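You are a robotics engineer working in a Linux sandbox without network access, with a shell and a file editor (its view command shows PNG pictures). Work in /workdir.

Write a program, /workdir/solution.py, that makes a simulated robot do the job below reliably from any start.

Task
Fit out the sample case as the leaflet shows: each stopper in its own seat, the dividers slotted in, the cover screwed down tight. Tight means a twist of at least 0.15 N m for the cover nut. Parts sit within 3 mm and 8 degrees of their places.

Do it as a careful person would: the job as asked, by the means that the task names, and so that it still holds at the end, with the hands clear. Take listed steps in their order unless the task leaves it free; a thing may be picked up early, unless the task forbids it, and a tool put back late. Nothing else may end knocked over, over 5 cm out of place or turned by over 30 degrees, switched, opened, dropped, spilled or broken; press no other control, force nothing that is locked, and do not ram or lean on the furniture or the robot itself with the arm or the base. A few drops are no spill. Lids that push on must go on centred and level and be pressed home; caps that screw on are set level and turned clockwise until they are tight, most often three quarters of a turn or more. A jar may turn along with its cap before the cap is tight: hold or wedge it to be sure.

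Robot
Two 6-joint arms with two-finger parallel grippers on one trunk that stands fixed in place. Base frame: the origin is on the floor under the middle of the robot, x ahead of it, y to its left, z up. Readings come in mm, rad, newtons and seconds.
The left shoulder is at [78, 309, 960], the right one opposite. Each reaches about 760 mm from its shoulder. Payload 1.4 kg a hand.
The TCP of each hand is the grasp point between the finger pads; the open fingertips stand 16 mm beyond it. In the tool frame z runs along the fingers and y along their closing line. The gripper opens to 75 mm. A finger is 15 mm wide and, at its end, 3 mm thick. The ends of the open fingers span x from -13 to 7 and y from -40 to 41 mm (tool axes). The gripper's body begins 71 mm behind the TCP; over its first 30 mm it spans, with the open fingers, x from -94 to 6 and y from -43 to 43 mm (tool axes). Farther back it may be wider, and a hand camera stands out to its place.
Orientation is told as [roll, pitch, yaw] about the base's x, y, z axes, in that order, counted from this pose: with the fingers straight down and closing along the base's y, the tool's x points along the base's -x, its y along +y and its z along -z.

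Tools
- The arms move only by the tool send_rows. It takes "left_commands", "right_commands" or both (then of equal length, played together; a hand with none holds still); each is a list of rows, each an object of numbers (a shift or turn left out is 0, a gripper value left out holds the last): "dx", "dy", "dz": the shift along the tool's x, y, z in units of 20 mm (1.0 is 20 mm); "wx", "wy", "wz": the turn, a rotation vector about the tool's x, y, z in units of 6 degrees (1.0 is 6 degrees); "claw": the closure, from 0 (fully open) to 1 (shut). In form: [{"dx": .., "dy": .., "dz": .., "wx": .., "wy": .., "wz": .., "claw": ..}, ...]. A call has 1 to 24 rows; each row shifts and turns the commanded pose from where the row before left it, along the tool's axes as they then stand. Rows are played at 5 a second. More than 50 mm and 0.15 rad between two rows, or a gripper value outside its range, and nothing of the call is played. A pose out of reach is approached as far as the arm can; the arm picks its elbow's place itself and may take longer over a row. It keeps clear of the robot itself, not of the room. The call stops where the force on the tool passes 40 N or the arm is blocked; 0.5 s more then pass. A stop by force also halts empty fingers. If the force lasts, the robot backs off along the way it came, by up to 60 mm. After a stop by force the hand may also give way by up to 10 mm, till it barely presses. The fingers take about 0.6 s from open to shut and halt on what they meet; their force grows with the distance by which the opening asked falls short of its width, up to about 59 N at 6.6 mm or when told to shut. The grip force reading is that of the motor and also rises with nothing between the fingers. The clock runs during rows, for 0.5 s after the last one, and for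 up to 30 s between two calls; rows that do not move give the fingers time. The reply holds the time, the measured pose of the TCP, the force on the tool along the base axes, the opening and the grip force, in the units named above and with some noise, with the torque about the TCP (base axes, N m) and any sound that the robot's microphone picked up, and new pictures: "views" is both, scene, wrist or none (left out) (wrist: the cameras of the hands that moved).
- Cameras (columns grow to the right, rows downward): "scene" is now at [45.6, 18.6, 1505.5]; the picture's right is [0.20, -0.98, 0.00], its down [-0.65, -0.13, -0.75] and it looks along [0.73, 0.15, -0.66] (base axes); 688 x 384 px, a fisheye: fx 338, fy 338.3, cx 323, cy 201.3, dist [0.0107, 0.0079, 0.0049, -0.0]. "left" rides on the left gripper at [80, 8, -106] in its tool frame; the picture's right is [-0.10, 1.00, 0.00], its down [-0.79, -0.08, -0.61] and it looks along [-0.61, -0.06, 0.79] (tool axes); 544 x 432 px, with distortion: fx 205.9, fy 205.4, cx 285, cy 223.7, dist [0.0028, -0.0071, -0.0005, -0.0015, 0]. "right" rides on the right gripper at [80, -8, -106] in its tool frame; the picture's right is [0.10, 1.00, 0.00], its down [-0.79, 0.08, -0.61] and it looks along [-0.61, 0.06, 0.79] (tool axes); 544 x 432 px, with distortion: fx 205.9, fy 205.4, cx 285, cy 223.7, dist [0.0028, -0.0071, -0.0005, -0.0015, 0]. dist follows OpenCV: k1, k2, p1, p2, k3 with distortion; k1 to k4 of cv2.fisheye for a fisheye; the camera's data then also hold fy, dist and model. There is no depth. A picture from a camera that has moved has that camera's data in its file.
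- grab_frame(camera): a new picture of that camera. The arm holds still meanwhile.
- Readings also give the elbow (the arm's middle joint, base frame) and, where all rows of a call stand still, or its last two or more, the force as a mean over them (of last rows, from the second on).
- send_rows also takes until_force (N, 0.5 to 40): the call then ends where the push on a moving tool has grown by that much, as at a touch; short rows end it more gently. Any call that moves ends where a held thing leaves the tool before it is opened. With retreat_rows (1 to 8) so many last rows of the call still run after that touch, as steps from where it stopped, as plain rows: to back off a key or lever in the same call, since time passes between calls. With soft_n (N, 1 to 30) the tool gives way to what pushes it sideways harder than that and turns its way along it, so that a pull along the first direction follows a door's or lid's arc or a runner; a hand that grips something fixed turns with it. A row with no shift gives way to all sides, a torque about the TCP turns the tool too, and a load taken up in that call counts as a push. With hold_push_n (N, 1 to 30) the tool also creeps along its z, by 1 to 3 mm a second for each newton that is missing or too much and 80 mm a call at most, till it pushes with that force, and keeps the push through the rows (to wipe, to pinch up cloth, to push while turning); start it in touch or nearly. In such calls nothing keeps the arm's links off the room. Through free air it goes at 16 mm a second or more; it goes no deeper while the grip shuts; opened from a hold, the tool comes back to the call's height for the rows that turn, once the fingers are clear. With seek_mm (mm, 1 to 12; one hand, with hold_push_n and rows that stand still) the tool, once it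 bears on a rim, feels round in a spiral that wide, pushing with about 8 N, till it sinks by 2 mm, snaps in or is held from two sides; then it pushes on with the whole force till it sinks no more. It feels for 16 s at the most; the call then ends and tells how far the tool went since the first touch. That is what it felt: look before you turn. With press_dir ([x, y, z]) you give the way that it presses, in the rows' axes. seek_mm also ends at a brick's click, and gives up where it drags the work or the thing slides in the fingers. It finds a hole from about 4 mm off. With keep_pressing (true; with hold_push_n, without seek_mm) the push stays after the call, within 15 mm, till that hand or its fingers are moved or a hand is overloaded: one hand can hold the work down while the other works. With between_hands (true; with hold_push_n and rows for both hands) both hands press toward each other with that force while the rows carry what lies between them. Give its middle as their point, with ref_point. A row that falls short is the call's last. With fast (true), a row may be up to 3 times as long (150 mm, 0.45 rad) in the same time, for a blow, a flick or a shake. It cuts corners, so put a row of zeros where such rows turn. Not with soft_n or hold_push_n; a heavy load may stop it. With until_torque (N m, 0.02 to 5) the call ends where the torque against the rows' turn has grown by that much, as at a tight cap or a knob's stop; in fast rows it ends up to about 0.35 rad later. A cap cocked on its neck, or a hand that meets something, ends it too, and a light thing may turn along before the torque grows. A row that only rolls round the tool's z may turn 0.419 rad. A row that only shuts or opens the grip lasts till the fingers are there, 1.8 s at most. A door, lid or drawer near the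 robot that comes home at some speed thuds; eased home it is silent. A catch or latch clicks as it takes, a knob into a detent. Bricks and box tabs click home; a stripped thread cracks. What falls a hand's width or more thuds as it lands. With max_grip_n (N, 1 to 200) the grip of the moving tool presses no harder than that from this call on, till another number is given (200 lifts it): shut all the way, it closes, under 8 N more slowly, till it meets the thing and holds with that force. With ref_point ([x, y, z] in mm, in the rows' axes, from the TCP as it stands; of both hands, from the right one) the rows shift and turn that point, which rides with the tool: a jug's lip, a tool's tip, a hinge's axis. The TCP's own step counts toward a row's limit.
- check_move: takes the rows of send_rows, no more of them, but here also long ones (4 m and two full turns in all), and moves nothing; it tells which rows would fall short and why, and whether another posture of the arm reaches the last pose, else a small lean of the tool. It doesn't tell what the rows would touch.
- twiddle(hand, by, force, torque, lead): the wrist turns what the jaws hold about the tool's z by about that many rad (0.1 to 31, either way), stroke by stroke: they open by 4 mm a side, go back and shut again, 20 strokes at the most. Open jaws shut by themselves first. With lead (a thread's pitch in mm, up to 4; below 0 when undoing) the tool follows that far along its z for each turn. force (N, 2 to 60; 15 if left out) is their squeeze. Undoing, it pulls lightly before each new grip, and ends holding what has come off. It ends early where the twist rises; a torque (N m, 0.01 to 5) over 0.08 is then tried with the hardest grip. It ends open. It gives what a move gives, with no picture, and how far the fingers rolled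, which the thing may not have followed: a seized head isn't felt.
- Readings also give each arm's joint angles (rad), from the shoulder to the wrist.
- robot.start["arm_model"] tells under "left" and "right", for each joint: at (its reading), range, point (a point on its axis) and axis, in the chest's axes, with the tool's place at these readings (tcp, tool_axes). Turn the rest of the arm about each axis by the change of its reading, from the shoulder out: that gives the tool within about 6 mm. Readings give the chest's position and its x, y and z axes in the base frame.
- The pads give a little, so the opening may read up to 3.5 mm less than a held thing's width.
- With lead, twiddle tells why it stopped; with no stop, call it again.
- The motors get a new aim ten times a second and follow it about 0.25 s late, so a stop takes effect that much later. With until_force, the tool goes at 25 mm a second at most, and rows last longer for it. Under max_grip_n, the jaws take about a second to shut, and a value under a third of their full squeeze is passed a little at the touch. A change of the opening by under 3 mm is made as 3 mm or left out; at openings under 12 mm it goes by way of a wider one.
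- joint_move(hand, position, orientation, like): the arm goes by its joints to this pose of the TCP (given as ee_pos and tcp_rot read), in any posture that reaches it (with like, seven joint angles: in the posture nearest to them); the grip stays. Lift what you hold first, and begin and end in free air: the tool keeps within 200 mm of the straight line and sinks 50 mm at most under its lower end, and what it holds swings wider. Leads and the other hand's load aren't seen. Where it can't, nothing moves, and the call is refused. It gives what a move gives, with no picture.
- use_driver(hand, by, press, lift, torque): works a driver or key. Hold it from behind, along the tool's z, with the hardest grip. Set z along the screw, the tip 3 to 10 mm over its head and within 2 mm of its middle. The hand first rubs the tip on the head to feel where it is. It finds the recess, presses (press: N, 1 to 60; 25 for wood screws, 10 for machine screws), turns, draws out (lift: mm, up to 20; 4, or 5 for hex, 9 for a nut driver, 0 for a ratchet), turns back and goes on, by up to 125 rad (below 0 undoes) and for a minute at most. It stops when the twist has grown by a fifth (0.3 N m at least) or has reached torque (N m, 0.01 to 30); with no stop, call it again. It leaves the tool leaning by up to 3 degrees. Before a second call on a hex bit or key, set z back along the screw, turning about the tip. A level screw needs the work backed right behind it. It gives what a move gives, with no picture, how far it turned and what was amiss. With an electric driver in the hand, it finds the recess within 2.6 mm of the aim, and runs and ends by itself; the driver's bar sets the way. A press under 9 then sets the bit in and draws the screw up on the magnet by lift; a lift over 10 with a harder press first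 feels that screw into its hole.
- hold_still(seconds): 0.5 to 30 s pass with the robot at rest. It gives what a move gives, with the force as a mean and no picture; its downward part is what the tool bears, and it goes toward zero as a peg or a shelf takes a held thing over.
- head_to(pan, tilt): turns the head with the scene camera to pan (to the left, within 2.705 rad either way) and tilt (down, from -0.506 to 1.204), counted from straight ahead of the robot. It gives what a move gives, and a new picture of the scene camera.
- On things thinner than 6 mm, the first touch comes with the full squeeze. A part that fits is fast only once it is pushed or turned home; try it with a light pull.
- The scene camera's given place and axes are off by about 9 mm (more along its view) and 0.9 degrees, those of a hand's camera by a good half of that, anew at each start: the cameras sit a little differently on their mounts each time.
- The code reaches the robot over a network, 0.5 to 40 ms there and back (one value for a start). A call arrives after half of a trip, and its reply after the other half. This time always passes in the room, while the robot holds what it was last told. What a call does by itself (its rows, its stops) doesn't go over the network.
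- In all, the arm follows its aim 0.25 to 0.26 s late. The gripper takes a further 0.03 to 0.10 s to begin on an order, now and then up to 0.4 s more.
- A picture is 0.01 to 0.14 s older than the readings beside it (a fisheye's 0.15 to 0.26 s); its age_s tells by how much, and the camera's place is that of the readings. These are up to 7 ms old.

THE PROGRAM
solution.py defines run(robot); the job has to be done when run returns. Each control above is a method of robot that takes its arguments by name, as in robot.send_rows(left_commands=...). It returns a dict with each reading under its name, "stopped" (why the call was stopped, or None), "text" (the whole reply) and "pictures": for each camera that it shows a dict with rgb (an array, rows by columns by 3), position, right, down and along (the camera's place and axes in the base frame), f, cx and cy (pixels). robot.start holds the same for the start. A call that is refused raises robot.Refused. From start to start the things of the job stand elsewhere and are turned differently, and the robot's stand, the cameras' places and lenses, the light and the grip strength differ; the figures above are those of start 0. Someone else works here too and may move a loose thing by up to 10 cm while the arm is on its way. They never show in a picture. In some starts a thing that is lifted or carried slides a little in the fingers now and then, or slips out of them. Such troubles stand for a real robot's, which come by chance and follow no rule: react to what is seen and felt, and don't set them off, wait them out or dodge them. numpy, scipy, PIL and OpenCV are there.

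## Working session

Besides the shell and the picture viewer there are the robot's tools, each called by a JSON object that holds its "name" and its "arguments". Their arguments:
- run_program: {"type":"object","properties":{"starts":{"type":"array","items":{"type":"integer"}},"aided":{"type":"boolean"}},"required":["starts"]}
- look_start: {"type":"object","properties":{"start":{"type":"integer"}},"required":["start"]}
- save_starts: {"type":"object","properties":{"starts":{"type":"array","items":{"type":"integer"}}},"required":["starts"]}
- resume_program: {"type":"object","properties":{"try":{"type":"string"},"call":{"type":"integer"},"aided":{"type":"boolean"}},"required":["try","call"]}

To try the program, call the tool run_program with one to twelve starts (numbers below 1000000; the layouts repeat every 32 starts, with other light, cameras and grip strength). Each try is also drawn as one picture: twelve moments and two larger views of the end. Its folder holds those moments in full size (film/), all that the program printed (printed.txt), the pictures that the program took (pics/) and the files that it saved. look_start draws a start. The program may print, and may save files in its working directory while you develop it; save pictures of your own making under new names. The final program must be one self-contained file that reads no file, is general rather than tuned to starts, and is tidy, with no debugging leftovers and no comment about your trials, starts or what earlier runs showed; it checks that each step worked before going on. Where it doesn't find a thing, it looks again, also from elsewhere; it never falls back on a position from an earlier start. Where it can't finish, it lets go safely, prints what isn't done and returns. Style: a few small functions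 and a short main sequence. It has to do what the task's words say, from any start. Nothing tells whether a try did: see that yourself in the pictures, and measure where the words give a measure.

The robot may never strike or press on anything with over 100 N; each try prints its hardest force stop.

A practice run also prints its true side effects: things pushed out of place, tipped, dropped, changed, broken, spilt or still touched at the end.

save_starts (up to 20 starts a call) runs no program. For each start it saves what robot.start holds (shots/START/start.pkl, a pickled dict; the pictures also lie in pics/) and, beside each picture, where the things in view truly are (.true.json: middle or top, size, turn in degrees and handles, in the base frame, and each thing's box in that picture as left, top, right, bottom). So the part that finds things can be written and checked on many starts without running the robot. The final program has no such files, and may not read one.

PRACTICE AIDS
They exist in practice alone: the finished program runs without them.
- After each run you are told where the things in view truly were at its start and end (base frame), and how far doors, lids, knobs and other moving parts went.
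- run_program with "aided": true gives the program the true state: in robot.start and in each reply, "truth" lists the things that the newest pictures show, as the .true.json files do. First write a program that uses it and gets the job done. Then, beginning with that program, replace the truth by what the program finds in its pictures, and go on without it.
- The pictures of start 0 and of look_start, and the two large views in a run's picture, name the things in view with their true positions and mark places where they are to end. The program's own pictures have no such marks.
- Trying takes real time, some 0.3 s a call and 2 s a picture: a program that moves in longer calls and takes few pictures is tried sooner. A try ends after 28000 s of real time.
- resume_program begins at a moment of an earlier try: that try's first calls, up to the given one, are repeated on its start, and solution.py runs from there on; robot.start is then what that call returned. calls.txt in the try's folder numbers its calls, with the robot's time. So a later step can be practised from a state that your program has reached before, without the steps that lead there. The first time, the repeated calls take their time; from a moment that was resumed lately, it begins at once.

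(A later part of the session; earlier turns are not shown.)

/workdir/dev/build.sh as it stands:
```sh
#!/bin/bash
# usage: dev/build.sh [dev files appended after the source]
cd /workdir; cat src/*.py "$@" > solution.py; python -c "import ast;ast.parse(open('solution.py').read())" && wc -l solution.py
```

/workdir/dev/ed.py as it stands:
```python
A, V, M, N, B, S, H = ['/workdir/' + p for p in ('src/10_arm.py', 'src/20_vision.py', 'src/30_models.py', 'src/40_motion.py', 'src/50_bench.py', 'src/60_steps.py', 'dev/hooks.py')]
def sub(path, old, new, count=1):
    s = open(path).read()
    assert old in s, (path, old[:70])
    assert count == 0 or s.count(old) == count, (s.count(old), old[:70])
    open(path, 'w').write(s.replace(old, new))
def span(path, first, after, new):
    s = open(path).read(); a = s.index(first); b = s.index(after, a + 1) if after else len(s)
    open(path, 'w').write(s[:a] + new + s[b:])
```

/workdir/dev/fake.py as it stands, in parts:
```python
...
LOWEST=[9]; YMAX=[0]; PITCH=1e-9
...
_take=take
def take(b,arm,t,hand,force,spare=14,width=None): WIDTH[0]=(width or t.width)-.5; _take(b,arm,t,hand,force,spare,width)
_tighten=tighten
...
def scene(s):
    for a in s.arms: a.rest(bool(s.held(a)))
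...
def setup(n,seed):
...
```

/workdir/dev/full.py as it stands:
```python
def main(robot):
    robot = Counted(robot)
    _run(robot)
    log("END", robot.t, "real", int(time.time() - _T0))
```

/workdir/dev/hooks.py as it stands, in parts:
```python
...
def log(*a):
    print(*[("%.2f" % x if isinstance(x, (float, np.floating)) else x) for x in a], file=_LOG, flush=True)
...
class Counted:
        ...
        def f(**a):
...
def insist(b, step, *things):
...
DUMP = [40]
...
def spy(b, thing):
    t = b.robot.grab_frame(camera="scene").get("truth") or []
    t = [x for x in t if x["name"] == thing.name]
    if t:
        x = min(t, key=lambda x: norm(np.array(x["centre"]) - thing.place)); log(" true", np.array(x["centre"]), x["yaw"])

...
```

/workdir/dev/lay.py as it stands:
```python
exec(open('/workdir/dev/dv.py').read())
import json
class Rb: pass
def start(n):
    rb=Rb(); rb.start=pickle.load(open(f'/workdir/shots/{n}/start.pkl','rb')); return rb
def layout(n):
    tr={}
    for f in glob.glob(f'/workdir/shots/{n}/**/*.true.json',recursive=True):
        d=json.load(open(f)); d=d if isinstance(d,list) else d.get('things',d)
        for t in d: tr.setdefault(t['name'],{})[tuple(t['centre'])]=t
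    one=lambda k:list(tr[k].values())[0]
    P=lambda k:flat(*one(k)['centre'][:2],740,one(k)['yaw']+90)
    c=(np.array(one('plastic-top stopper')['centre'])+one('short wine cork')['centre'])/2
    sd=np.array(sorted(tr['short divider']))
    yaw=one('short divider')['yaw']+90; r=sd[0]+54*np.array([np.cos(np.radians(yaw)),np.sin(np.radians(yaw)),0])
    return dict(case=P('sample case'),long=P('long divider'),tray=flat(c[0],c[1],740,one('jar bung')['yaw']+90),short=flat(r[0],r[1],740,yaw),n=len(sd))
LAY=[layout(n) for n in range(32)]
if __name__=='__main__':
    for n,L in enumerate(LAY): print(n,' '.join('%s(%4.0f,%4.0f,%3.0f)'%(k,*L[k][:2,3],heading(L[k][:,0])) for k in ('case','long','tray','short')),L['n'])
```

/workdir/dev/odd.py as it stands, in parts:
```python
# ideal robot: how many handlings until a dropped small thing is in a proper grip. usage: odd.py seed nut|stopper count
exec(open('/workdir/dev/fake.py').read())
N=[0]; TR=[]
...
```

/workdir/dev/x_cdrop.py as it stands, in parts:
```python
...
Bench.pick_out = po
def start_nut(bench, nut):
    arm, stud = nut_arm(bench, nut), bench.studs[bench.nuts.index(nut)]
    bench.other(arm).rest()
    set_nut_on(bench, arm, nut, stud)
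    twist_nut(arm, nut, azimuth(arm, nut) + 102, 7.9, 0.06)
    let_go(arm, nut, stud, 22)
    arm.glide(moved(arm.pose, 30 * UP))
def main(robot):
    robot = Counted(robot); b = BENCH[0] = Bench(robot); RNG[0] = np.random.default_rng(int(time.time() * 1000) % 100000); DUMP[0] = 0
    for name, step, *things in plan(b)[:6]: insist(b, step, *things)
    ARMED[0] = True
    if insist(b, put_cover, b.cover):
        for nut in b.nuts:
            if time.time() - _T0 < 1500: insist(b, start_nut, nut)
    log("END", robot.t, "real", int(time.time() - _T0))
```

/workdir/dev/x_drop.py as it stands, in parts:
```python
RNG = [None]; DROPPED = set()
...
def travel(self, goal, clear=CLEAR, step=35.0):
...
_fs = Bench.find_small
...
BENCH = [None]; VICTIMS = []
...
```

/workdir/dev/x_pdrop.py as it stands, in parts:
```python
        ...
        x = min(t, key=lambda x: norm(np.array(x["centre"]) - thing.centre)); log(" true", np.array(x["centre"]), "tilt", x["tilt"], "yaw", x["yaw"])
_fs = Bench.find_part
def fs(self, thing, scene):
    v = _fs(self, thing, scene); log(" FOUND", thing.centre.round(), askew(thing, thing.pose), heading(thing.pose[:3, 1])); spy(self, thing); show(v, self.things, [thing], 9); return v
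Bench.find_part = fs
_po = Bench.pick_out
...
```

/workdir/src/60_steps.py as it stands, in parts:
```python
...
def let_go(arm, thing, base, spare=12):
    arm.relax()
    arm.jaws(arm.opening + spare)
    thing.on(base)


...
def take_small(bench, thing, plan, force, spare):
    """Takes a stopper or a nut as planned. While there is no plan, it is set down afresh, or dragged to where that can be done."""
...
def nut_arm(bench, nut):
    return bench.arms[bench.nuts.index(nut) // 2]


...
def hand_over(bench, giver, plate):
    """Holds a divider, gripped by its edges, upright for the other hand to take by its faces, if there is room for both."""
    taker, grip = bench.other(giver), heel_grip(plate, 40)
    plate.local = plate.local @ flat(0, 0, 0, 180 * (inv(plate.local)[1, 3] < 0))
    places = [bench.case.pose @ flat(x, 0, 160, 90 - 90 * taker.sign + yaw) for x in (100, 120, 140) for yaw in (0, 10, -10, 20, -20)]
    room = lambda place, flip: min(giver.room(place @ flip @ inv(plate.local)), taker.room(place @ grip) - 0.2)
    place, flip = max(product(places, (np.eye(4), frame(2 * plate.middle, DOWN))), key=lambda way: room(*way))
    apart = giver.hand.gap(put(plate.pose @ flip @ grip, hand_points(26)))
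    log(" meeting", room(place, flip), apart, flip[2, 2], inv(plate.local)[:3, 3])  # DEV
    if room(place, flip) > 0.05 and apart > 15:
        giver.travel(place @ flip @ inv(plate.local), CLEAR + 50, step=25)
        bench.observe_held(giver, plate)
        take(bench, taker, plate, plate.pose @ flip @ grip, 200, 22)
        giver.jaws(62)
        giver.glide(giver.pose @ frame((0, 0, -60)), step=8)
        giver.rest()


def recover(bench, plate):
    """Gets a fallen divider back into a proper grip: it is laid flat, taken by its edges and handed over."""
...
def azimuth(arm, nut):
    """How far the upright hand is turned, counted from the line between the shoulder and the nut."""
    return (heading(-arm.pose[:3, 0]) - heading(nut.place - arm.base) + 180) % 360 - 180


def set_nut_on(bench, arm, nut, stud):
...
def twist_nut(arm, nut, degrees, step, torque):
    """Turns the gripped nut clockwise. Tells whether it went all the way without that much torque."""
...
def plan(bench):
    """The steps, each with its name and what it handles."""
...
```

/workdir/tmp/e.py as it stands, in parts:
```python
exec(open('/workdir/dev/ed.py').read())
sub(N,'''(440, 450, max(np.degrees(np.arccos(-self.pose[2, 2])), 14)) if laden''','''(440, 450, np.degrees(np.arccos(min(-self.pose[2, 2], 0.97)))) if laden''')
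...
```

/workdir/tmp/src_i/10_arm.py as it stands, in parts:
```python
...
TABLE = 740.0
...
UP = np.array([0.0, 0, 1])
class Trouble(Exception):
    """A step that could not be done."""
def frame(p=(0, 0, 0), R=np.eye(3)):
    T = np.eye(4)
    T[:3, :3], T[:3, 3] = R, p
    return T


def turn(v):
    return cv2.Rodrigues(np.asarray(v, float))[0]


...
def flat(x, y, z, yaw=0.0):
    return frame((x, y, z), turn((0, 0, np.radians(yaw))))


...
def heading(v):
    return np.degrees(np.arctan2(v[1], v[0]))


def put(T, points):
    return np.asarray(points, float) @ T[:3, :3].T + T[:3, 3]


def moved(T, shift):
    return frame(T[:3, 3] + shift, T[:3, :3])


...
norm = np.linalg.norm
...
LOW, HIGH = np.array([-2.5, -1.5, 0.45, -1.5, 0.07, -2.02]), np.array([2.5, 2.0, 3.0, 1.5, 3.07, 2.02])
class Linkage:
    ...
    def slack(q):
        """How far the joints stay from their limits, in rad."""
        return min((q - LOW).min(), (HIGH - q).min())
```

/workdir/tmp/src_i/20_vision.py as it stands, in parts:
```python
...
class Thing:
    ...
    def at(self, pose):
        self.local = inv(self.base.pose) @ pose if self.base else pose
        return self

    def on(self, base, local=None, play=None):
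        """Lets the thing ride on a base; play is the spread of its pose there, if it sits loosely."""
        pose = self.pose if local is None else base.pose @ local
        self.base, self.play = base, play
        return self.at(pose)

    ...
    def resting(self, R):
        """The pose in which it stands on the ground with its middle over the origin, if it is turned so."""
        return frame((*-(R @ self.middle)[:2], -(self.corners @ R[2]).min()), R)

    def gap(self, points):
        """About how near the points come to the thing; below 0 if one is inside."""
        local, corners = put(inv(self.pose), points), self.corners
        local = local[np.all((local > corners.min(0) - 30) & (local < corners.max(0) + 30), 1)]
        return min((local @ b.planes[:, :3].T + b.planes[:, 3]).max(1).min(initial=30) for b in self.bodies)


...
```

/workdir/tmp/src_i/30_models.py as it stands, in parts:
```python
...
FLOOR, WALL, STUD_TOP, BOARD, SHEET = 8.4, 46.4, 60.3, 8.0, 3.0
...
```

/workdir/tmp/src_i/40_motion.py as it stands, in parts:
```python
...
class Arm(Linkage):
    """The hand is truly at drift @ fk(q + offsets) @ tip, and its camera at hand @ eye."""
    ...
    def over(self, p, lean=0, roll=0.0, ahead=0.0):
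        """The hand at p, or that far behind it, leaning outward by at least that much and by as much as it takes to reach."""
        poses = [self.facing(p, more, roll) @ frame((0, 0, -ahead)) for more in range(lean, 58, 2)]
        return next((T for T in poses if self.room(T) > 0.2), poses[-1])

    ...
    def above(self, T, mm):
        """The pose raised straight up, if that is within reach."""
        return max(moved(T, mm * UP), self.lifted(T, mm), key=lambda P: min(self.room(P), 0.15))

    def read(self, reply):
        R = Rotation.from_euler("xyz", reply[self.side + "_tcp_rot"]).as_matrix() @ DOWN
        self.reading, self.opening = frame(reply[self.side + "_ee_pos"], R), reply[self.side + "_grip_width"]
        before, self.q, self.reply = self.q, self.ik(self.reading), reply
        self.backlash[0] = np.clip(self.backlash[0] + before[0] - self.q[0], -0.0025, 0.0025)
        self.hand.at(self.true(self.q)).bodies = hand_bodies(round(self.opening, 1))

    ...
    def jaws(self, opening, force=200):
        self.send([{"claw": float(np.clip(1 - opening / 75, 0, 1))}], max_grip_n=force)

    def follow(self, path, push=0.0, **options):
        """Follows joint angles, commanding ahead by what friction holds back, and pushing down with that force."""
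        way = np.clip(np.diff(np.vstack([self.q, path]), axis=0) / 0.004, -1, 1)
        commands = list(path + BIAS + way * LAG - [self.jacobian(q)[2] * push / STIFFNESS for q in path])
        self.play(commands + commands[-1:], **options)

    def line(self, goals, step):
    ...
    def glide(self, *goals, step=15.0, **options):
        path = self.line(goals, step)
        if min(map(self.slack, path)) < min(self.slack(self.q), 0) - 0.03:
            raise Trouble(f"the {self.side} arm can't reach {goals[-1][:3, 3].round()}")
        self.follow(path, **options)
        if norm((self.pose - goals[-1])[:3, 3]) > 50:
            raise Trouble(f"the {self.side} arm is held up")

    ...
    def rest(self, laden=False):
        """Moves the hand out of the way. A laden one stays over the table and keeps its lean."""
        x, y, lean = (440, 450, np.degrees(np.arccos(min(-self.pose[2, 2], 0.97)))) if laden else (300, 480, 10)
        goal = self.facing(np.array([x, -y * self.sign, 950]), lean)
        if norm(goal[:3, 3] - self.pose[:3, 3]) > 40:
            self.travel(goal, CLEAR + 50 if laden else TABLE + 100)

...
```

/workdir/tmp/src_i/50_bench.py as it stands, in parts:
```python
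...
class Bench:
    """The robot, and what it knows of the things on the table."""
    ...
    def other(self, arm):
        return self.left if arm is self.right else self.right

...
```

```bash
cd /workdir && export OMP_NUM_THREADS=1 && cat > dev/oddp.py <<'E'
# ideal robot: recovery of a fallen divider. usage: oddp.py seed count
exec(open('/workdir/dev/fake.py').read())
N=[0]; TR=[]
def settle(b,t):
    N[0]+=1; c=t.centre; y=t.pose[:3,1]
    n=t.pose[:3,0]
    if abs(n[2])<.5:
        up=t.pose[:3,2]*np.sign(t.pose[2,2]); n=n*np.sign(n@-np.eye(3)[0])*0+t.pose[:3,0]; s=np.sign(n[0]); c=c+[-18,0,0]
    else: s=np.sign(n[2])
    y=np.r_[y[:2],0]/norm(y[:2]); R=np.c_[s*UP,y,np.cross(s*UP,y)]
    for z in (0,3,8,20,46.4,50):
        t.on(None).at(moved(t.resting(R),(*(c[:2]),TABLE+z)))
        P=put(t.pose,[(0,yy,zz) for yy in np.linspace(-t.half,t.half,40) for zz in (0,18,37)])
        if min(o.gap(P) for o in b.things[1:] if o is not t)>0: break
    t.astray=True; TR.append('(%.0f,%.0f,%.0f h%.0f)'%(*t.centre[:2],z,heading(y))); b.scene(); return z
Bench.look_again=settle
_rake=rake_free
def rake_free(b,t): TR.append('rake'); _rake(b,t)
seed,count=int(sys.argv[1]),int(sys.argv[2]); tot=[]
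for k in (list(map(int,sys.argv[3:])) or range(count)):
    rng=np.random.default_rng(seed*1000+k); n=int(rng.integers(32)); b=setup(n,seed)
    b.case.at(flat(440,0,TABLE)); b.working_place=b.case.pose
    for nut,p in zip(b.nuts,[(440,440),(440,370),(430,-540),(420,-590)]): nut.at(flat(*p,TABLE))
    for s in b.stoppers: s.on(b.case,s.seat)
    i=rng.integers(5); order=[b.long_divider,*b.short_dividers[::-1]]; t=order[i]
    for d in order[:i]: d.on(b.case,flat(0,0,FLOOR))
    home=t.centre; t.on(None)
    p=home+(b.case.place-home)*rng.random()+rng.normal(0,25,3)
    t.at(flat(*p[:2],TABLE+60,rng.uniform(0,360) if i else rng.normal(0,20))@t.resting(turn((0,np.pi/2*rng.choice([-1,1]),0))))
    TR.clear(); N[0]=-1; settle(b,t); LOWEST[0]=9; YMAX[0]=0; res='FAIL'
    for attempt in range(2):
        try: recover(b,t); res='ok'; break
        except Trouble as e: TR.append(str(e)[-32:]); settle(b,t)
    tot.append(N[0])
    if N[0]>2 or res!='ok' or LOWEST[0]<-.03: print(k,res,t.name[:8],N[0],'%.2f'%LOWEST[0],' '.join(TR[:8]),flush=True)
print('mean',np.mean(tot),np.bincount(tot))
E
(timeout 560 python dev/oddp.py 2 50 > tmp/o2.txt 2>&1 &); time timeout 560 python dev/oddp.py 1 50; sleep 15; cat tmp/o2.txt; cat dev/x_drop.py | cut -c1-200
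```

```text
0 FAIL short di 18 0.15 (586,-71,46 h159) (571,80,0 h-90) (571,80,0 h-90) (571,80,0 h-90) (571,80,0 h-90) (571,80,0 h-90) (571,80,0 h-90) (571,80,0 h-90)
1 FAIL short di 18 0.14 (639,-311,46 h162) (571,-80,0 h90) (571,-80,0 h90) (571,-80,0 h90) (571,-80,0 h90) (571,-80,0 h90) (571,-80,0 h90) (571,-80,0 h90)
2 FAIL short di 18 0.16 (672,-224,46 h-70) (571,-80,0 h90) (571,-80,0 h90) (571,-80,0 h90) (571,-80,0 h90) (571,-80,0 h90) (571,-80,0 h90) (571,-80,0 h90)
3 FAIL long div 18 0.05 (622,25,0 h120) (571,0,0 h-90) (571,0,0 h90) (571,-0,0 h90) (571,-0,0 h90) (571,0,0 h90) (571,0,0 h90) (571,0,0 h90)
4 FAIL long div 18 0.03 (691,-60,20 h118) (571,0,0 h-90) (571,0,0 h90) (571,-0,0 h90) (571,0,0 h90) (571,-0,0 h90) (571,-0,0 h90) (571,-0,0 h90)
5 FAIL long div 18 0.03 (447,-6,46 h77) (571,-0,0 h90) (571,0,0 h90) (571,-0,0 h90) (571,-0,0 h90) (571,-0,0 h90) (571,-0,0 h90) (571,-0,0 h90)
6 FAIL short di 18 0.09 (594,-103,0 h-149) (571,-80,0 h90) (571,-80,0 h90) (571,-80,0 h90) (571,-80,0 h90) (571,-80,0 h90) (571,-80,0 h90) (571,-80,0 h90)
7 FAIL long div 18 0.07 (497,19,46 h95) (571,0,0 h90) (571,-0,0 h90) (571,-0,0 h90) (571,0,0 h90) (571,-0,0 h90) (571,-0,0 h90) (571,-0,0 h90)
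8 FAIL long div 18 0.05 (553,46,46 h109) (571,0,0 h-90) (571,-0,0 h-90) (571,0,0 h-90) (571,0,0 h-90) (571,0,0 h-90) (571,0,0 h-90) (571,-0,0 h-90)
9 FAIL long div 18 0.06 (647,-49,0 h113) (571,0,0 h-90) (571,0,0 h90) (571,-0,0 h90) (571,0,0 h90) (571,-0,0 h90) (571,-0,0 h90) (571,-0,0 h90)
10 FAIL long div 18 0.05 (574,-41,46 h60) (571,0,0 h90) (571,-0,0 h-90) (571,0,0 h-90) (571,0,0 h-90) (571,0,0 h-90) (571,0,0 h-90) (571,0,0 h-90)
11 FAIL short di 18 0.16 (533,-149,46 h-127) (571,-80,0 h90) (571,-80,0 h90) (571,-80,0 h90) (571,-80,0 h90) (571,-80,0 h90) (571,-80,0 h90) (571,-80,0 h90)
12 FAIL short di 18 0.16 (555,-126,46 h-31) (571,-80,0 h90) (571,-80,0 h90) (571,-80,0 h90) (571,-80,0 h90) (571,-80,0 h90) (571,-80,0 h90) (571,-80,0 h90)
13 FAIL short di 18 0.14 (655,-251,46 h176) (571,-80,0 h90) (571,-80,0 h90) (571,-80,0 h90) (571,-80,0 h90) (571,-80,0 h90) (571,-80,0 h90) (571,-80,0 h90)
14 FAIL short di 18 0.18 (570,-141,46 h174) (571,-80,0 h90) (571,-80,0 h90) (571,-80,0 h90) (571,-80,0 h90) (571,-80,0 h90) (571,-80,0 h90) (571,-80,0 h90)
15 FAIL short di 18 0.16 (577,-90,46 h143) (571,-80,0 h90) (571,-80,0 h90) (571,-80,0 h90) (571,-80,0 h90) (571,-80,0 h90) (571,-80,0 h90) (571,-80,0 h90)
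16 FAIL short di 18 0.17 (642,-132,0 h-96) (571,-80,0 h90) (571,-80,0 h90) (571,-80,0 h90) (571,-80,0 h90) (571,-80,0 h90) (571,-80,0 h90) (571,-80,0 h90)
17 FAIL short di 18 0.15 (453,-38,46 h-120) (571,-80,0 h90) (571,-80,0 h90) (571,-80,0 h90) (571,-80,0 h90) (571,-80,0 h90) (571,-80,0 h90) (571,-80,0 h90)
18 FAIL short di 18 0.14 (612,-179,0 h-26) (571,-80,0 h90) (571,-80,0 h90) (571,-80,0 h90) (571,-80,0 h90) (571,-80,0 h90) (571,-80,0 h90) (571,-80,0 h90)
19 FAIL short di 18 0.07 (604,-137,0 h-16) (571,-80,0 h90) (571,-80,0 h90) (571,-80,0 h90) (571,-80,0 h90) (571,-80,0 h90) (571,-80,0 h90) (571,-80,0 h90)
20 FAIL short di 18 0.15 (624,-227,0 h-114) (571,-80,0 h90) (571,-80,0 h90) (571,-80,0 h90) (571,-80,0 h90) (571,-80,0 h90) (571,-80,0 h90) (571,-80,0 h90)
21 FAIL short di 18 0.15 (771,-275,46 h73) rake (711,-275,46 h73) (571,-80,0 h90) (571,-80,0 h90) (571,-80,0 h90) (571,-80,0 h90) (571,-80,0 h90)
22 FAIL long div 18 0.05 (498,-8,46 h104) (571,-0,0 h90) (571,-0,0 h-90) (571,0,0 h-90) (571,0,0 h-90) (571,0,0 h-90) (571,0,0 h-90) (571,0,0 h-90)
23 FAIL short di 18 0.15 (482,-53,46 h-174) (571,80,0 h-90) (571,80,0 h-90) (571,80,0 h-90) (571,80,0 h-90) (571,80,0 h-90) (571,80,0 h-90) (571,80,0 h-90)
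24 FAIL short di 18 0.05 (739,-214,20 h105) rake (709,-162,0 h-75) rake (649,-162,0 h-75) (571,-80,0 h90) (571,-80,0 h90) (571,-80,0 h90)
25 FAIL short di 18 0.15 (526,-134,46 h-38) (571,80,0 h-90) (571,80,0 h-90) (571,80,0 h-90) (571,80,0 h-90) (571,80,0 h-90) (571,80,0 h-90) (571,80,0 h-90)
26 FAIL long div 18 0.05 (587,8,0 h73) (571,-0,0 h90) (571,-0,0 h90) (571,0,0 h90) (571,-0,0 h90) (571,-0,0 h90) (571,-0,0 h90) (571,-0,0 h90)
27 FAIL long div 18 0.05 (549,1,46 h117) (571,-0,0 h-90) (571,-0,0 h90) (571,-0,0 h90) (571,-0,0 h90) (571,-0,0 h90) (571,-0,0 h90) (571,-0,0 h90)
28 FAIL short di 18 0.18 (568,-180,8 h-99) (571,-80,0 h90) (571,-80,0 h90) (571,-80,0 h90) (571,-80,0 h90) (571,-80,0 h90) (571,-80,0 h90) (571,-80,0 h90)
29 FAIL short di 18 0.16 (495,-37,46 h-93) (571,80,0 h-90) (571,80,0 h-90) (571,80,0 h-90) (571,80,0 h-90) (571,80,0 h-90) (571,80,0 h-90) (571,80,0 h-90)
30 FAIL short di 18 0.15 (761,-374,46 h-20) (571,-80,0 h90) (571,-80,0 h90) (571,-80,0 h90) (571,-80,0 h90) (571,-80,0 h90) (571,-80,0 h90) (571,-80,0 h90)
31 FAIL short di 18 0.14 (472,-3,46 h-14) (571,80,0 h-90) (571,80,0 h-90) (571,80,0 h-90) (571,80,0 h-90) (571,80,0 h-90) (571,80,0 h-90) (571,80,0 h-90)
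32 FAIL short di 18 0.10 (594,-198,8 h-140) (571,-80,0 h90) (571,-80,0 h90) (571,-80,0 h90) (571,-80,0 h90) (571,-80,0 h90) (571,-80,0 h90) (571,-80,0 h90)
33 FAIL short di 18 0.16 (491,-42,46 h49) (571,-80,0 h90) (571,-80,0 h90) (571,-80,0 h90) (571,-80,0 h90) (571,-80,0 h90) (571,-80,0 h90) (571,-80,0 h90)
34 FAIL short di 18 0.16 (659,-287,20 h141) (571,-80,0 h90) (571,-80,0 h90) (571,-80,0 h90) (571,-80,0 h90) (571,-80,0 h90) (571,-80,0 h90) (571,-80,0 h90)
35 FAIL short di 18 0.19 (638,-164,20 h92) (571,-80,0 h90) (571,-80,0 h90) (571,-80,0 h90) (571,-80,0 h90) (571,-80,0 h90) (571,-80,0 h90) (571,-80,0 h90)
36 FAIL short di 18 0.15 (524,-76,46 h-136) (571,-80,0 h90) (571,-80,0 h90) (571,-80,0 h90) (571,-80,0 h90) (571,-80,0 h90) (571,-80,0 h90) (571,-80,0 h90)
37 FAIL short di 18 0.15 (641,-211,0 h2) (571,-80,0 h90) (571,-80,0 h90) (571,-80,0 h90) (571,-80,0 h90) (571,-80,0 h90) (571,-80,0 h90) (571,-80,0 h90)
38 FAIL short di 18 0.17 (724,-234,46 h-46) (571,-80,0 h90) (571,-80,0 h90) (571,-80,0 h90) (571,-80,0 h90) (571,-80,0 h90) (571,-80,0 h90) (571,-80,0 h90)
39 FAIL short di 18 0.14 (562,-193,46 h-30) (571,-80,0 h90) (571,-80,0 h90) (571,-80,0 h90) (571,-80,0 h90) (571,-80,0 h90) (571,-80,0 h90) (571,-80,0 h90)
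40 FAIL short di 18 0.16 (530,-95,46 h29) (571,-80,0 h90) (571,-80,0 h90) (571,-80,0 h90) (571,-80,0 h90) (571,-80,0 h90) (571,-80,0 h90) (571,-80,0 h90)
41 FAIL short di 18 0.14 (555,-221,8 h-90) (571,-80,0 h90) (571,-80,0 h90) (571,-80,0 h90) (571,-80,0 h90) (571,-80,0 h90) (571,-80,0 h90) (571,-80,0 h90)
42 FAIL short di 18 0.17 (620,-166,0 h-60) (571,-80,0 h90) (571,-80,0 h90) (571,-80,0 h90) (571,-80,0 h90) (571,-80,0 h90) (571,-80,0 h90) (571,-80,0 h90)
43 FAIL long div 18 0.15 (706,-78,20 h107) (571,0,0 h-90) (571,-0,0 h90) (571,-0,0 h90) (571,-0,0 h90) (571,-0,0 h90) (571,-0,0 h90) (571,0,0 h90)
44 FAIL long div 18 0.06 (475,-15,50 h99) (571,-0,0 h90) (571,0,0 h90) (571,-0,0 h90) (571,-0,0 h90) (571,-0,0 h90) (571,-0,0 h90) (571,0,0 h90)
45 FAIL short di 18 0.09 (585,-185,8 h-73) (571,-80,0 h90) (571,-80,0 h90) (571,-80,0 h90) (571,-80,0 h90) (571,-80,0 h90) (571,-80,0 h90) (571,-80,0 h90)
46 FAIL long div 18 0.02 (492,-43,46 h97) (571,-0,0 h90) (571,0,0 h-90) (571,0,0 h-90) (571,0,0 h-90) (571,0,0 h-90) (571,-0,0 h-90) (571,0,0 h-90)
47 FAIL short di 18 0.14 (624,-188,0 h-173) (571,-80,0 h90) (571,-80,0 h90) (571,-80,0 h90) (571,-80,0 h90) (571,-80,0 h90) (571,-80,0 h90) (571,-80,0 h90)
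0 FAIL short di 18 0.14 (552,-109,46 h-173) (571,-80,0 h90) (571,-80,0 h90) (571,-80,0 h90) (571,-80,0 h90) (571,-80,0 h90) (571,-80,0 h90) (571,-80,0 h90)
1 FAIL short di 18 0.15 (697,-303,46 h-149) (571,-80,0 h90) (571,-80,0 h90) (571,-80,0 h90) (571,-80,0 h90) (571,-80,0 h90) (571,-80,0 h90) (571,-80,0 h90)
2 FAIL short di 18 0.18 (453,-18,46 h145) (571,80,0 h-90) (571,80,0 h-90) (571,80,0 h-90) (571,80,0 h-90) (571,80,0 h-90) (571,80,0 h-90) (571,80,0 h-90)
3 FAIL short di 18 0.16 (493,16,46 h141) (571,80,0 h-90) (571,80,0 h-90) (571,80,0 h-90) (571,80,0 h-90) (571,80,0 h-90) (571,80,0 h-90) (571,80,0 h-90)
4 FAIL short di 18 0.16 (621,-191,46 h109) (571,-80,0 h90) (571,-80,0 h90) (571,-80,0 h90) (571,-80,0 h90) (571,-80,0 h90) (571,-80,0 h90) (571,-80,0 h90)
5 FAIL short di 18 0.08 (579,-180,8 h-57) (571,-80,0 h90) (571,-80,0 h90) (571,-80,0 h90) (571,-80,0 h90) (571,-80,0 h90) (571,-80,0 h90) (571,-80,0 h90)
6 FAIL short di 18 0.16 (493,-117,46 h76) (571,80,0 h-90) (571,80,0 h-90) (571,80,0 h-90) (571,80,0 h-90) (571,80,0 h-90) (571,80,0 h-90) (571,80,0 h-90)
7 FAIL short di 18 0.18 (548,-165,46 h-51) (571,-80,0 h90) (571,-80,0 h90) (571,-80,0 h90) (571,-80,0 h90) (571,-80,0 h90) (571,-80,0 h90) (571,-80,0 h90)
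8 FAIL short di 18 0.16 (530,-91,46 h7) (571,-80,0 h90) (571,-80,0 h90) (571,-80,0 h90) (571,-80,0 h90) (571,-80,0 h90) (571,-80,0 h90) (571,-80,0 h90)
9 FAIL short di 18 0.17 (589,-157,46 h156) (571,-80,0 h90) (571,-80,0 h90) (571,-80,0 h90) (571,-80,0 h90) (571,-80,0 h90) (571,-80,0 h90) (571,-80,0 h90)
10 FAIL short di 18 0.13 (590,-140,0 h-91) (571,-80,0 h90) (571,-80,0 h90) (571,-80,0 h90) (571,-80,0 h90) (571,-80,0 h90) (571,-80,0 h90) (571,-80,0 h90)
11 FAIL short di 18 0.15 (651,-230,46 h-131) (571,-80,0 h90) (571,-80,0 h90) (571,-80,0 h90) (571,-80,0 h90) (571,-80,0 h90) (571,-80,0 h90) (571,-80,0 h90)
12 FAIL short di 18 0.16 (751,-272,46 h15) (571,-80,0 h90) (571,-80,0 h90) (571,-80,0 h90) (571,-80,0 h90) (571,-80,0 h90) (571,-80,0 h90) (571,-80,0 h90)
13 FAIL short di 18 0.17 (666,-271,46 h-72) (571,-80,0 h90) (571,-80,0 h90) (571,-80,0 h90) (571,-80,0 h90) (571,-80,0 h90) (571,-80,0 h90) (571,-80,0 h90)
14 FAIL short di 18 0.15 (508,-102,46 h87) (571,80,0 h-90) (571,80,0 h-90) (571,80,0 h-90) (571,80,0 h-90) (571,80,0 h-90) (571,80,0 h-90) (571,80,0 h-90)
15 FAIL short di 18 0.17 (680,-225,46 h137) (571,-80,0 h90) (571,-80,0 h90) (571,-80,0 h90) (571,-80,0 h90) (571,-80,0 h90) (571,-80,0 h90) (571,-80,0 h90)
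16 FAIL short di 18 0.17 (565,-178,8 h71) (571,-80,0 h90) (571,-80,0 h90) (571,-80,0 h90) (571,-80,0 h90) (571,-80,0 h90) (571,-80,0 h90) (571,-80,0 h90)
17 FAIL short di 18 0.05 (586,-182,0 h2) (571,-80,0 h90) (571,-80,0 h90) (571,-80,0 h90) (571,-80,0 h90) (571,-80,0 h90) (571,-80,0 h90) (571,-80,0 h90)
18 FAIL short di 18 0.18 (655,-324,46 h156) (571,-80,0 h90) (571,-80,0 h90) (571,-80,0 h90) (571,-80,0 h90) (571,-80,0 h90) (571,-80,0 h90) (571,-80,0 h90)
19 FAIL long div 18 0.08 (577,-3,0 h76) (571,0,0 h90) (571,0,0 h90) (571,0,0 h90) (571,-0,0 h90) (571,-0,0 h90) (571,0,0 h90) (571,-0,0 h90)
20 FAIL short di 18 0.16 (613,-178,0 h47) (571,-80,0 h90) (571,-80,0 h90) (571,-80,0 h90) (571,-80,0 h90) (571,-80,0 h90) (571,-80,0 h90) (571,-80,0 h90)
21 FAIL short di 18 0.13 (435,9,46 h103) (571,-80,0 h90) (571,-80,0 h90) (571,-80,0 h90) (571,-80,0 h90) (571,-80,0 h90) (571,-80,0 h90) (571,-80,0 h90)
22 FAIL short di 18 0.16 (769,-312,46 h2) (571,-80,0 h90) (571,-80,0 h90) (571,-80,0 h90) (571,-80,0 h90) (571,-80,0 h90) (571,-80,0 h90) (571,-80,0 h90)
23 FAIL long div 18 0.16 (634,43,3 h106) (571,0,0 h-90) (571,0,0 h-90) (571,-0,0 h-90) (571,-0,0 h-90) (571,-0,0 h-90) (571,0,0 h-90) (571,0,0 h-90)
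24 FAIL short di 18 0.14 (709,-285,46 h141) (571,-80,0 h90) (571,-80,0 h90) (571,-80,0 h90) (571,-80,0 h90) (571,-80,0 h90) (571,-80,0 h90) (571,-80,0 h90)
25 FAIL short di 18 0.15 (563,-219,46 h118) (571,-80,0 h90) (571,-80,0 h90) (571,-80,0 h90) (571,-80,0 h90) (571,-80,0 h90) (571,-80,0 h90) (571,-80,0 h90)
26 FAIL long div 18 0.06 (498,22,50 h84) (571,-0,0 h90) (571,-0,0 h-90) (571,0,0 h-90) (571,-0,0 h-90) (571,-0,0 h-90) (571,0,0 h-90) (571,0,0 h-90)
27 FAIL long div 18 0.12 (594,-55,0 h80) (571,-0,0 h90) (571,0,0 h90) (571,0,0 h90) (571,0,0 h90) (571,0,0 h90) (571,0,0 h90) (571,0,0 h90)
28 FAIL short di 18 0.14 (541,-170,8 h-126) (571,-80,0 h90) (571,-80,0 h90) (571,-80,0 h90) (571,-80,0 h90) (571,-80,0 h90) (571,-80,0 h90) (571,-80,0 h90)
29 FAIL short di 18 0.14 (663,-281,46 h-120) (571,-80,0 h90) (571,-80,0 h90) (571,-80,0 h90) (571,-80,0 h90) (571,-80,0 h90) (571,-80,0 h90) (571,-80,0 h90)
30 FAIL short di 18 0.16 (468,11,46 h-125) (571,-80,0 h90) (571,-80,0 h90) (571,-80,0 h90) (571,-80,0 h90) (571,-80,0 h90) (571,-80,0 h90) (571,-80,0 h90)
31 FAIL short di 18 0.08 (604,-164,0 h8) (571,-80,0 h90) (571,-80,0 h90) (571,-80,0 h90) (571,-80,0 h90) (571,-80,0 h90) (571,-80,0 h90) (571,-80,0 h90)
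32 FAIL short di 18 0.15 (570,-76,46 h177) (571,-80,0 h90) (571,-80,0 h90) (571,-80,0 h90) (571,-80,0 h90) (571,-80,0 h90) (571,-80,0 h90) (571,-80,0 h90)
33 FAIL long div 18 0.03 (538,56,46 h107) (571,0,0 h-90) (571,-0,0 h90) (571,-0,0 h90) (571,-0,0 h90) (571,-0,0 h90) (571,-0,0 h90) (571,0,0 h90)
34 FAIL long div 18 0.06 (497,5,46 h125) (571,-0,0 h-90) (571,0,0 h-90) (571,0,0 h-90) (571,0,0 h-90) (571,0,0 h-90) (571,0,0 h-90) (571,0,0 h-90)
35 FAIL long div 18 0.05 (510,-10,46 h126) (571,0,0 h-90) (571,0,0 h90) (571,0,0 h90) (571,0,0 h90) (571,0,0 h90) (571,0,0 h90) (571,0,0 h90)
36 FAIL short di 18 0.15 (580,-189,8 h38) (571,-80,0 h90) (571,-80,0 h90) (571,-80,0 h90) (571,-80,0 h90) (571,-80,0 h90) (571,-80,0 h90) (571,-80,0 h90)
37 FAIL short di 18 0.15 (587,-215,8 h109) (571,-80,0 h90) (571,-80,0 h90) (571,-80,0 h90) (571,-80,0 h90) (571,-80,0 h90) (571,-80,0 h90) (571,-80,0 h90)
38 FAIL short di 18 0.16 (498,-10,46 h-90) (571,80,0 h-90) (571,80,0 h-90) (571,80,0 h-90) (571,80,0 h-90) (571,80,0 h-90) (571,80,0 h-90) (571,80,0 h-90)
39 FAIL short di 18 0.14 (486,-36,46 h18) (571,80,0 h-90) (571,80,0 h-90) (571,80,0 h-90) (571,80,0 h-90) (571,80,0 h-90) (571,80,0 h-90) (571,80,0 h-90)
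40 FAIL short di 18 0.18 (508,-164,46 h-65) (571,-80,0 h90) (571,-80,0 h90) (571,-80,0 h90) (571,-80,0 h90) (571,-80,0 h90) (571,-80,0 h90) (571,-80,0 h90)
41 FAIL short di 18 0.15 (449,-30,46 h27) (571,80,0 h-90) (571,80,0 h-90) (571,80,0 h-90) (571,80,0 h-90) (571,80,0 h-90) (571,80,0 h-90) (571,80,0 h-90)
42 FAIL short di 18 0.15 (602,-179,8 h68) (571,-80,0 h90) (571,-80,0 h90) (571,-80,0 h90) (571,-80,0 h90) (571,-80,0 h90) (571,-80,0 h90) (571,-80,0 h90)
43 FAIL short di 18 0.17 (601,-202,0 h84) (571,-80,0 h90) (571,-80,0 h90) (571,-80,0 h90) (571,-80,0 h90) (571,-80,0 h90) (571,-80,0 h90) (571,-80,0 h90)
44 FAIL short di 18 0.17 (464,-43,46 h-31) (571,80,0 h-90) (571,80,0 h-90) (571,80,0 h-90) (571,80,0 h-90) (571,80,0 h-90) (571,80,0 h-90) (571,80,0 h-90)
45 FAIL short di 18 0.15 (508,-213,46 h128) (571,-80,0 h90) (571,-80,0 h90) (571,-80,0 h90) (571,-80,0 h90) (571,-80,0 h90) (571,-80,0 h90) (571,-80,0 h90)
46 FAIL short di 18 0.08 (718,-313,20 h110) rake (718,-253,20 h-70) (571,-80,0 h90) (571,-80,0 h90) (571,-80,0 h90) (571,-80,0 h90) (571,-80,0 h90)
47 FAIL short di 18 0.16 (602,-148,0 h-41) (571,-80,0 h90) (571,-80,0 h90) (571,-80,0 h90) (571,-80,0 h90) (571,-80,0 h90) (571,-80,0 h90) (571,-80,0 h90)
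48 FAIL short di 18 0.15 (474,-73,46 h119) (571,80,0 h-90) (571,80,0 h-90) (571,80,0 h-90) (571,80,0 h-90) (571,80,0 h-90) (571,80,0 h-90) (571,80,0 h-90)

RNG = [None]; DROPPED = set()
_travel = Arm.travel
def travel(self, goal, clear=CLEAR, step=35.0):
    b = BENCH[0]; t = b.held(self)
    if t is not None and id(t) not in DROPPED and t in VICTIMS:
        DROPPED.add(id(t)); rng = RNG[0]
        self.drift = np.eye(4); self.sync()
        path = self.line([self.raised(self.pose, clear), self.raised(goal, clear), goal], step)
        k = rng.integers(2, len(path) + 1)
        self.follow(path[:k])
        if t in b.nuts or rng.random() < 0.5:
            self.glide(self.raised(self.over(self.pose[:3, 3], 56 if t in b.nuts else 36), 0))
        log("DROP", t.name, t.place)
        self.jaws(self.opening + 10); self.jaws(0, 10)
        b.robot.hold_still(seconds=2)
        spy(b, t)
        raise Trouble("dropped on purpose")
    return _travel(self, goal, clear, step)
Arm.travel = travel
def spy(b, thing):
    t = [x for x in b.robot.grab_frame(camera="scene").get("truth") or [] if x["name"] == thing.name]
    if t:
        x = min(t, key=lambda x: norm(np.array(x["centre"]) - thing.place)); log(" true", np.array(x["centre"]), "tilt", x["tilt"])
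_fs = Bench.find_small
def fs(self, thing, scene):
    _fs(self, thing, scene); log(" FOUND", put(thing.pose, thing.middle).round(), askew(thing, thing.pose)); spy(self, thing)
Bench.find_small = fs
def trouble(b): pass
BENCH = [None]; VICTIMS = []
def main(robot):
    robot = Counted(robot); b = BENCH[0] = Bench(robot); RNG[0] = np.random.default_rng(int(time.time() * 1000) % 100000)
    VICTIMS.extend(b.nuts[::2] + [b.stoppers[k] for k in RNG[0].choice(5, 2, False)] + [b.stoppers[5 + k] for k in RNG[0].choice(5, 3, False)])
    for name, step, *things in plan(b)[:26]: insist(b, step, *things)
    log("END", robot.t, "real", int(time.time() - _T0))
real	9m20.010s
user	9m10.452s
sys	0m0.375s
```

```bash
cd /workdir && export OMP_NUM_THREADS=1 && python - <<'E'
exec(open('dev/ed.py').read())
sub('dev/fake.py', "WIDTH[0]=(width or t.width)-.5;", "WIDTH[0]=(width or t.width)-.5 if t not in b.dividers else 36.5 if abs(t.pose[2,0])>.8 else 3.5;")
E
(timeout 500 python dev/oddp.py 2 50 > tmp/o2.txt 2>&1 &); timeout 500 python dev/oddp.py 1 50 > tmp/o1.txt 2>&1; sleep 25; tail -n 6 tmp/o1.txt tmp/o2.txt
```

```text
==> tmp/o1.txt <==
24 ok short di 3 -0.01 (739,-214,20 h105) rake (709,-162,0 h-75) rake (649,-162,0 h-75) (569,80,0 h-90)
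mean 0.66 [20 28  1  1]

==> tmp/o2.txt <==
24 FAIL short di 4 0.00 (709,-285,46 h141) (569,80,0 h-90) arm can't reach [530. 103. 919.] (542,0,46 h70) (569,80,0 h-90) arm can't reach [530. 103. 919.] (542,0,46 h70)
49 ok short di 3 0.02 (615,-160,0 h79) (569,80,0 h-90) arm can't reach [550. 103. 919.] (562,-0,0 h70) (569,-80,0 h90)
mean 0.6 [25 23  0  1  1]
```

```bash
cd /workdir && export OMP_NUM_THREADS=1 && cat > tmp/dbg.py <<'E'
src=open('/workdir/dev/oddp.py').read()
src=src.replace("seed,count=", '''_g=Arm.glide
def g(s,*goals,**k):
    try: _g(s,*goals,**k)
    except Trouble:
        P=s.line(goals,25); print([f.name for f in traceback.extract_stack()][-4:], len(goals), s.side); print(s.q, P[-1]); print(P[np.argmin([s.slack(q) for q in P])], np.argmin([s.slack(q) for q in P]), len(P)); raise
Arm.glide=g
seed,count=''',1)
exec(src)
E
python tmp/dbg.py 2 1 24 49 2>&1 | cut -c1-200
```

```text
['<module>', 'recover', 'hand_over', 'g'] 1 left
[ 0.36  0.8   2.13 -1.39  1.04 -1.59] [ 0.27  0.72  2.36 -1.54  0.95 -1.59]
[ 0.27  0.72  2.36 -1.54  0.95 -1.59] 2 3
['<module>', 'recover', 'hand_over', 'g'] 1 left
[ 0.36  0.8   2.13 -1.39  1.04 -1.59] [ 0.27  0.72  2.36 -1.54  0.95 -1.59]
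[ 0.27  0.72  2.36 -1.54  0.95 -1.59] 2 3
24 FAIL short di 4 0.00 (709,-285,46 h141) (569,80,0 h-90) arm can't reach [530. 103. 919.] (542,0,46 h70) (569,80,0 h-90) arm can't reach [530. 103. 919.] (542,0,46 h70)
['<module>', 'recover', 'hand_over', 'g'] 1 left
[ 0.33  0.82  2.04 -1.38  0.99 -1.55] [ 0.24  0.73  2.27 -1.53  0.9  -1.55]
[ 0.24  0.73  2.27 -1.53  0.9  -1.55] 2 3
49 ok short di 3 0.02 (615,-160,0 h79) (569,80,0 h-90) arm can't reach [550. 103. 919.] (562,-0,0 h70) (569,-80,0 h90)
mean 3.5 [0 0 0 1 1]
```

```bash
cd /workdir && export OMP_NUM_THREADS=1 && python - <<'E'
exec(open('dev/ed.py').read())
sub(S, "        giver.glide(giver.pose @ frame((0, 0, -60)), step=8)\n", "        giver.follow(np.clip(giver.line([giver.pose @ frame((0, 0, -60))], 8), LOW, HIGH))\n")
E
dev/build.sh dev/hooks.py dev/full.py; python tmp/dbg.py 2 1 24 49 2>&1 | cut -c1-200; (timeout 500 python dev/oddp.py 3 120 > tmp/o2.txt 2>&1 &); timeout 500 python dev/oddp.py 4 120 > tmp/o1.txt 2>&1; sleep 25; tail -n 6 tmp/o1.txt tmp/o2.txt
```

```text
2241 solution.py
mean 1.0 [0 2]
==> tmp/o1.txt <==
mean 0.45 [66 54]

==> tmp/o2.txt <==
17 ok short di 3 0.00 (557,-24,0 h-98) rake (557,-84,0 h82) rake (557,-144,0 h82) (569,80,0 h-90)
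mean 0.5333333333333333 [61 55  3  1]
```

```bash
cd /workdir && export OMP_NUM_THREADS=1 && python - <<'E'
s=open('dev/x_drop.py').read()
s=s.replace("_fs = Bench.find_small","_fs = Bench.find_part").replace("Bench.find_small = fs","Bench.find_part = fs")
s=s.replace("    _fs(self, thing, scene); log","    v = _fs(self, thing, scene); log").replace("spy(self, thing)\n","spy(self, thing); return v\n")
s=s[:s.index("def main")]+'''
def start_nut(bench, nut):
    arm, stud = nut_arm(bench, nut), bench.studs[bench.nuts.index(nut)]
    bench.other(arm).rest()
    if id(nut) not in DROPPED:
        DROPPED.add(id(nut)); rng = RNG[0]
        take_small(bench, nut, nut_grip, 15, 17)
        p = put(bench.case.pose, (rng.uniform(110, 150), rng.uniform(40, 130) * arm.sign, 45) if rng.random() < 0.6 else (rng.uniform(10, 40), rng.uniform(80, 120) * arm.sign, 72))
        arm.travel(arm.over(p)); log("DROP", nut.place)
        arm.jaws(arm.opening + 10); arm.glide(arm.above(arm.pose, 25)); arm.jaws(0, 10); bench.robot.hold_still(seconds=2)
        raise Trouble("dropped on purpose")
    set_nut_on(bench, arm, nut, stud)
    twist_nut(arm, nut, azimuth(arm, nut) + 102, 7.9, 0.06)
    let_go(arm, nut, stud, 22)
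    arm.glide(moved(arm.pose, 30 * UP))
def main(robot):
    robot = Counted(robot); b = BENCH[0] = Bench(robot); RNG[0] = np.random.default_rng(int(time.time() * 1000) % 100000); CAP[0] = 3000; DUMP[0] = 10
    if os.path.basename(os.getcwd())[-1:] in "02468" if "start" in os.getcwd() else int(abs(robot.start["left_ee_pos"][0])) % 2:
        log("MODE A")
        VICTIMS.extend(b.nuts[::2] + [b.stoppers[k] for k in RNG[0].choice(5, 2, False)] + [b.stoppers[5 + k] for k in RNG[0].choice(5, 4, False)])
        for name, step, *things in plan(b)[:26]: insist(b, step, *things)
    else:
        log("MODE B")
        for name, step, *things in plan(b)[:6]: insist(b, step, *things)
        if insist(b, put_cover, b.cover):
            for nut in b.nuts: insist(b, start_nut, nut)
    insist(b, return_case) if b.cover.base else None
    log("END", robot.t, "real", int(time.time() - _T0))
'''
open('dev/x_mix.py','w').write(s)
E
dev/build.sh dev/hooks.py dev/x_mix.py
```

```text
2295 solution.py
```

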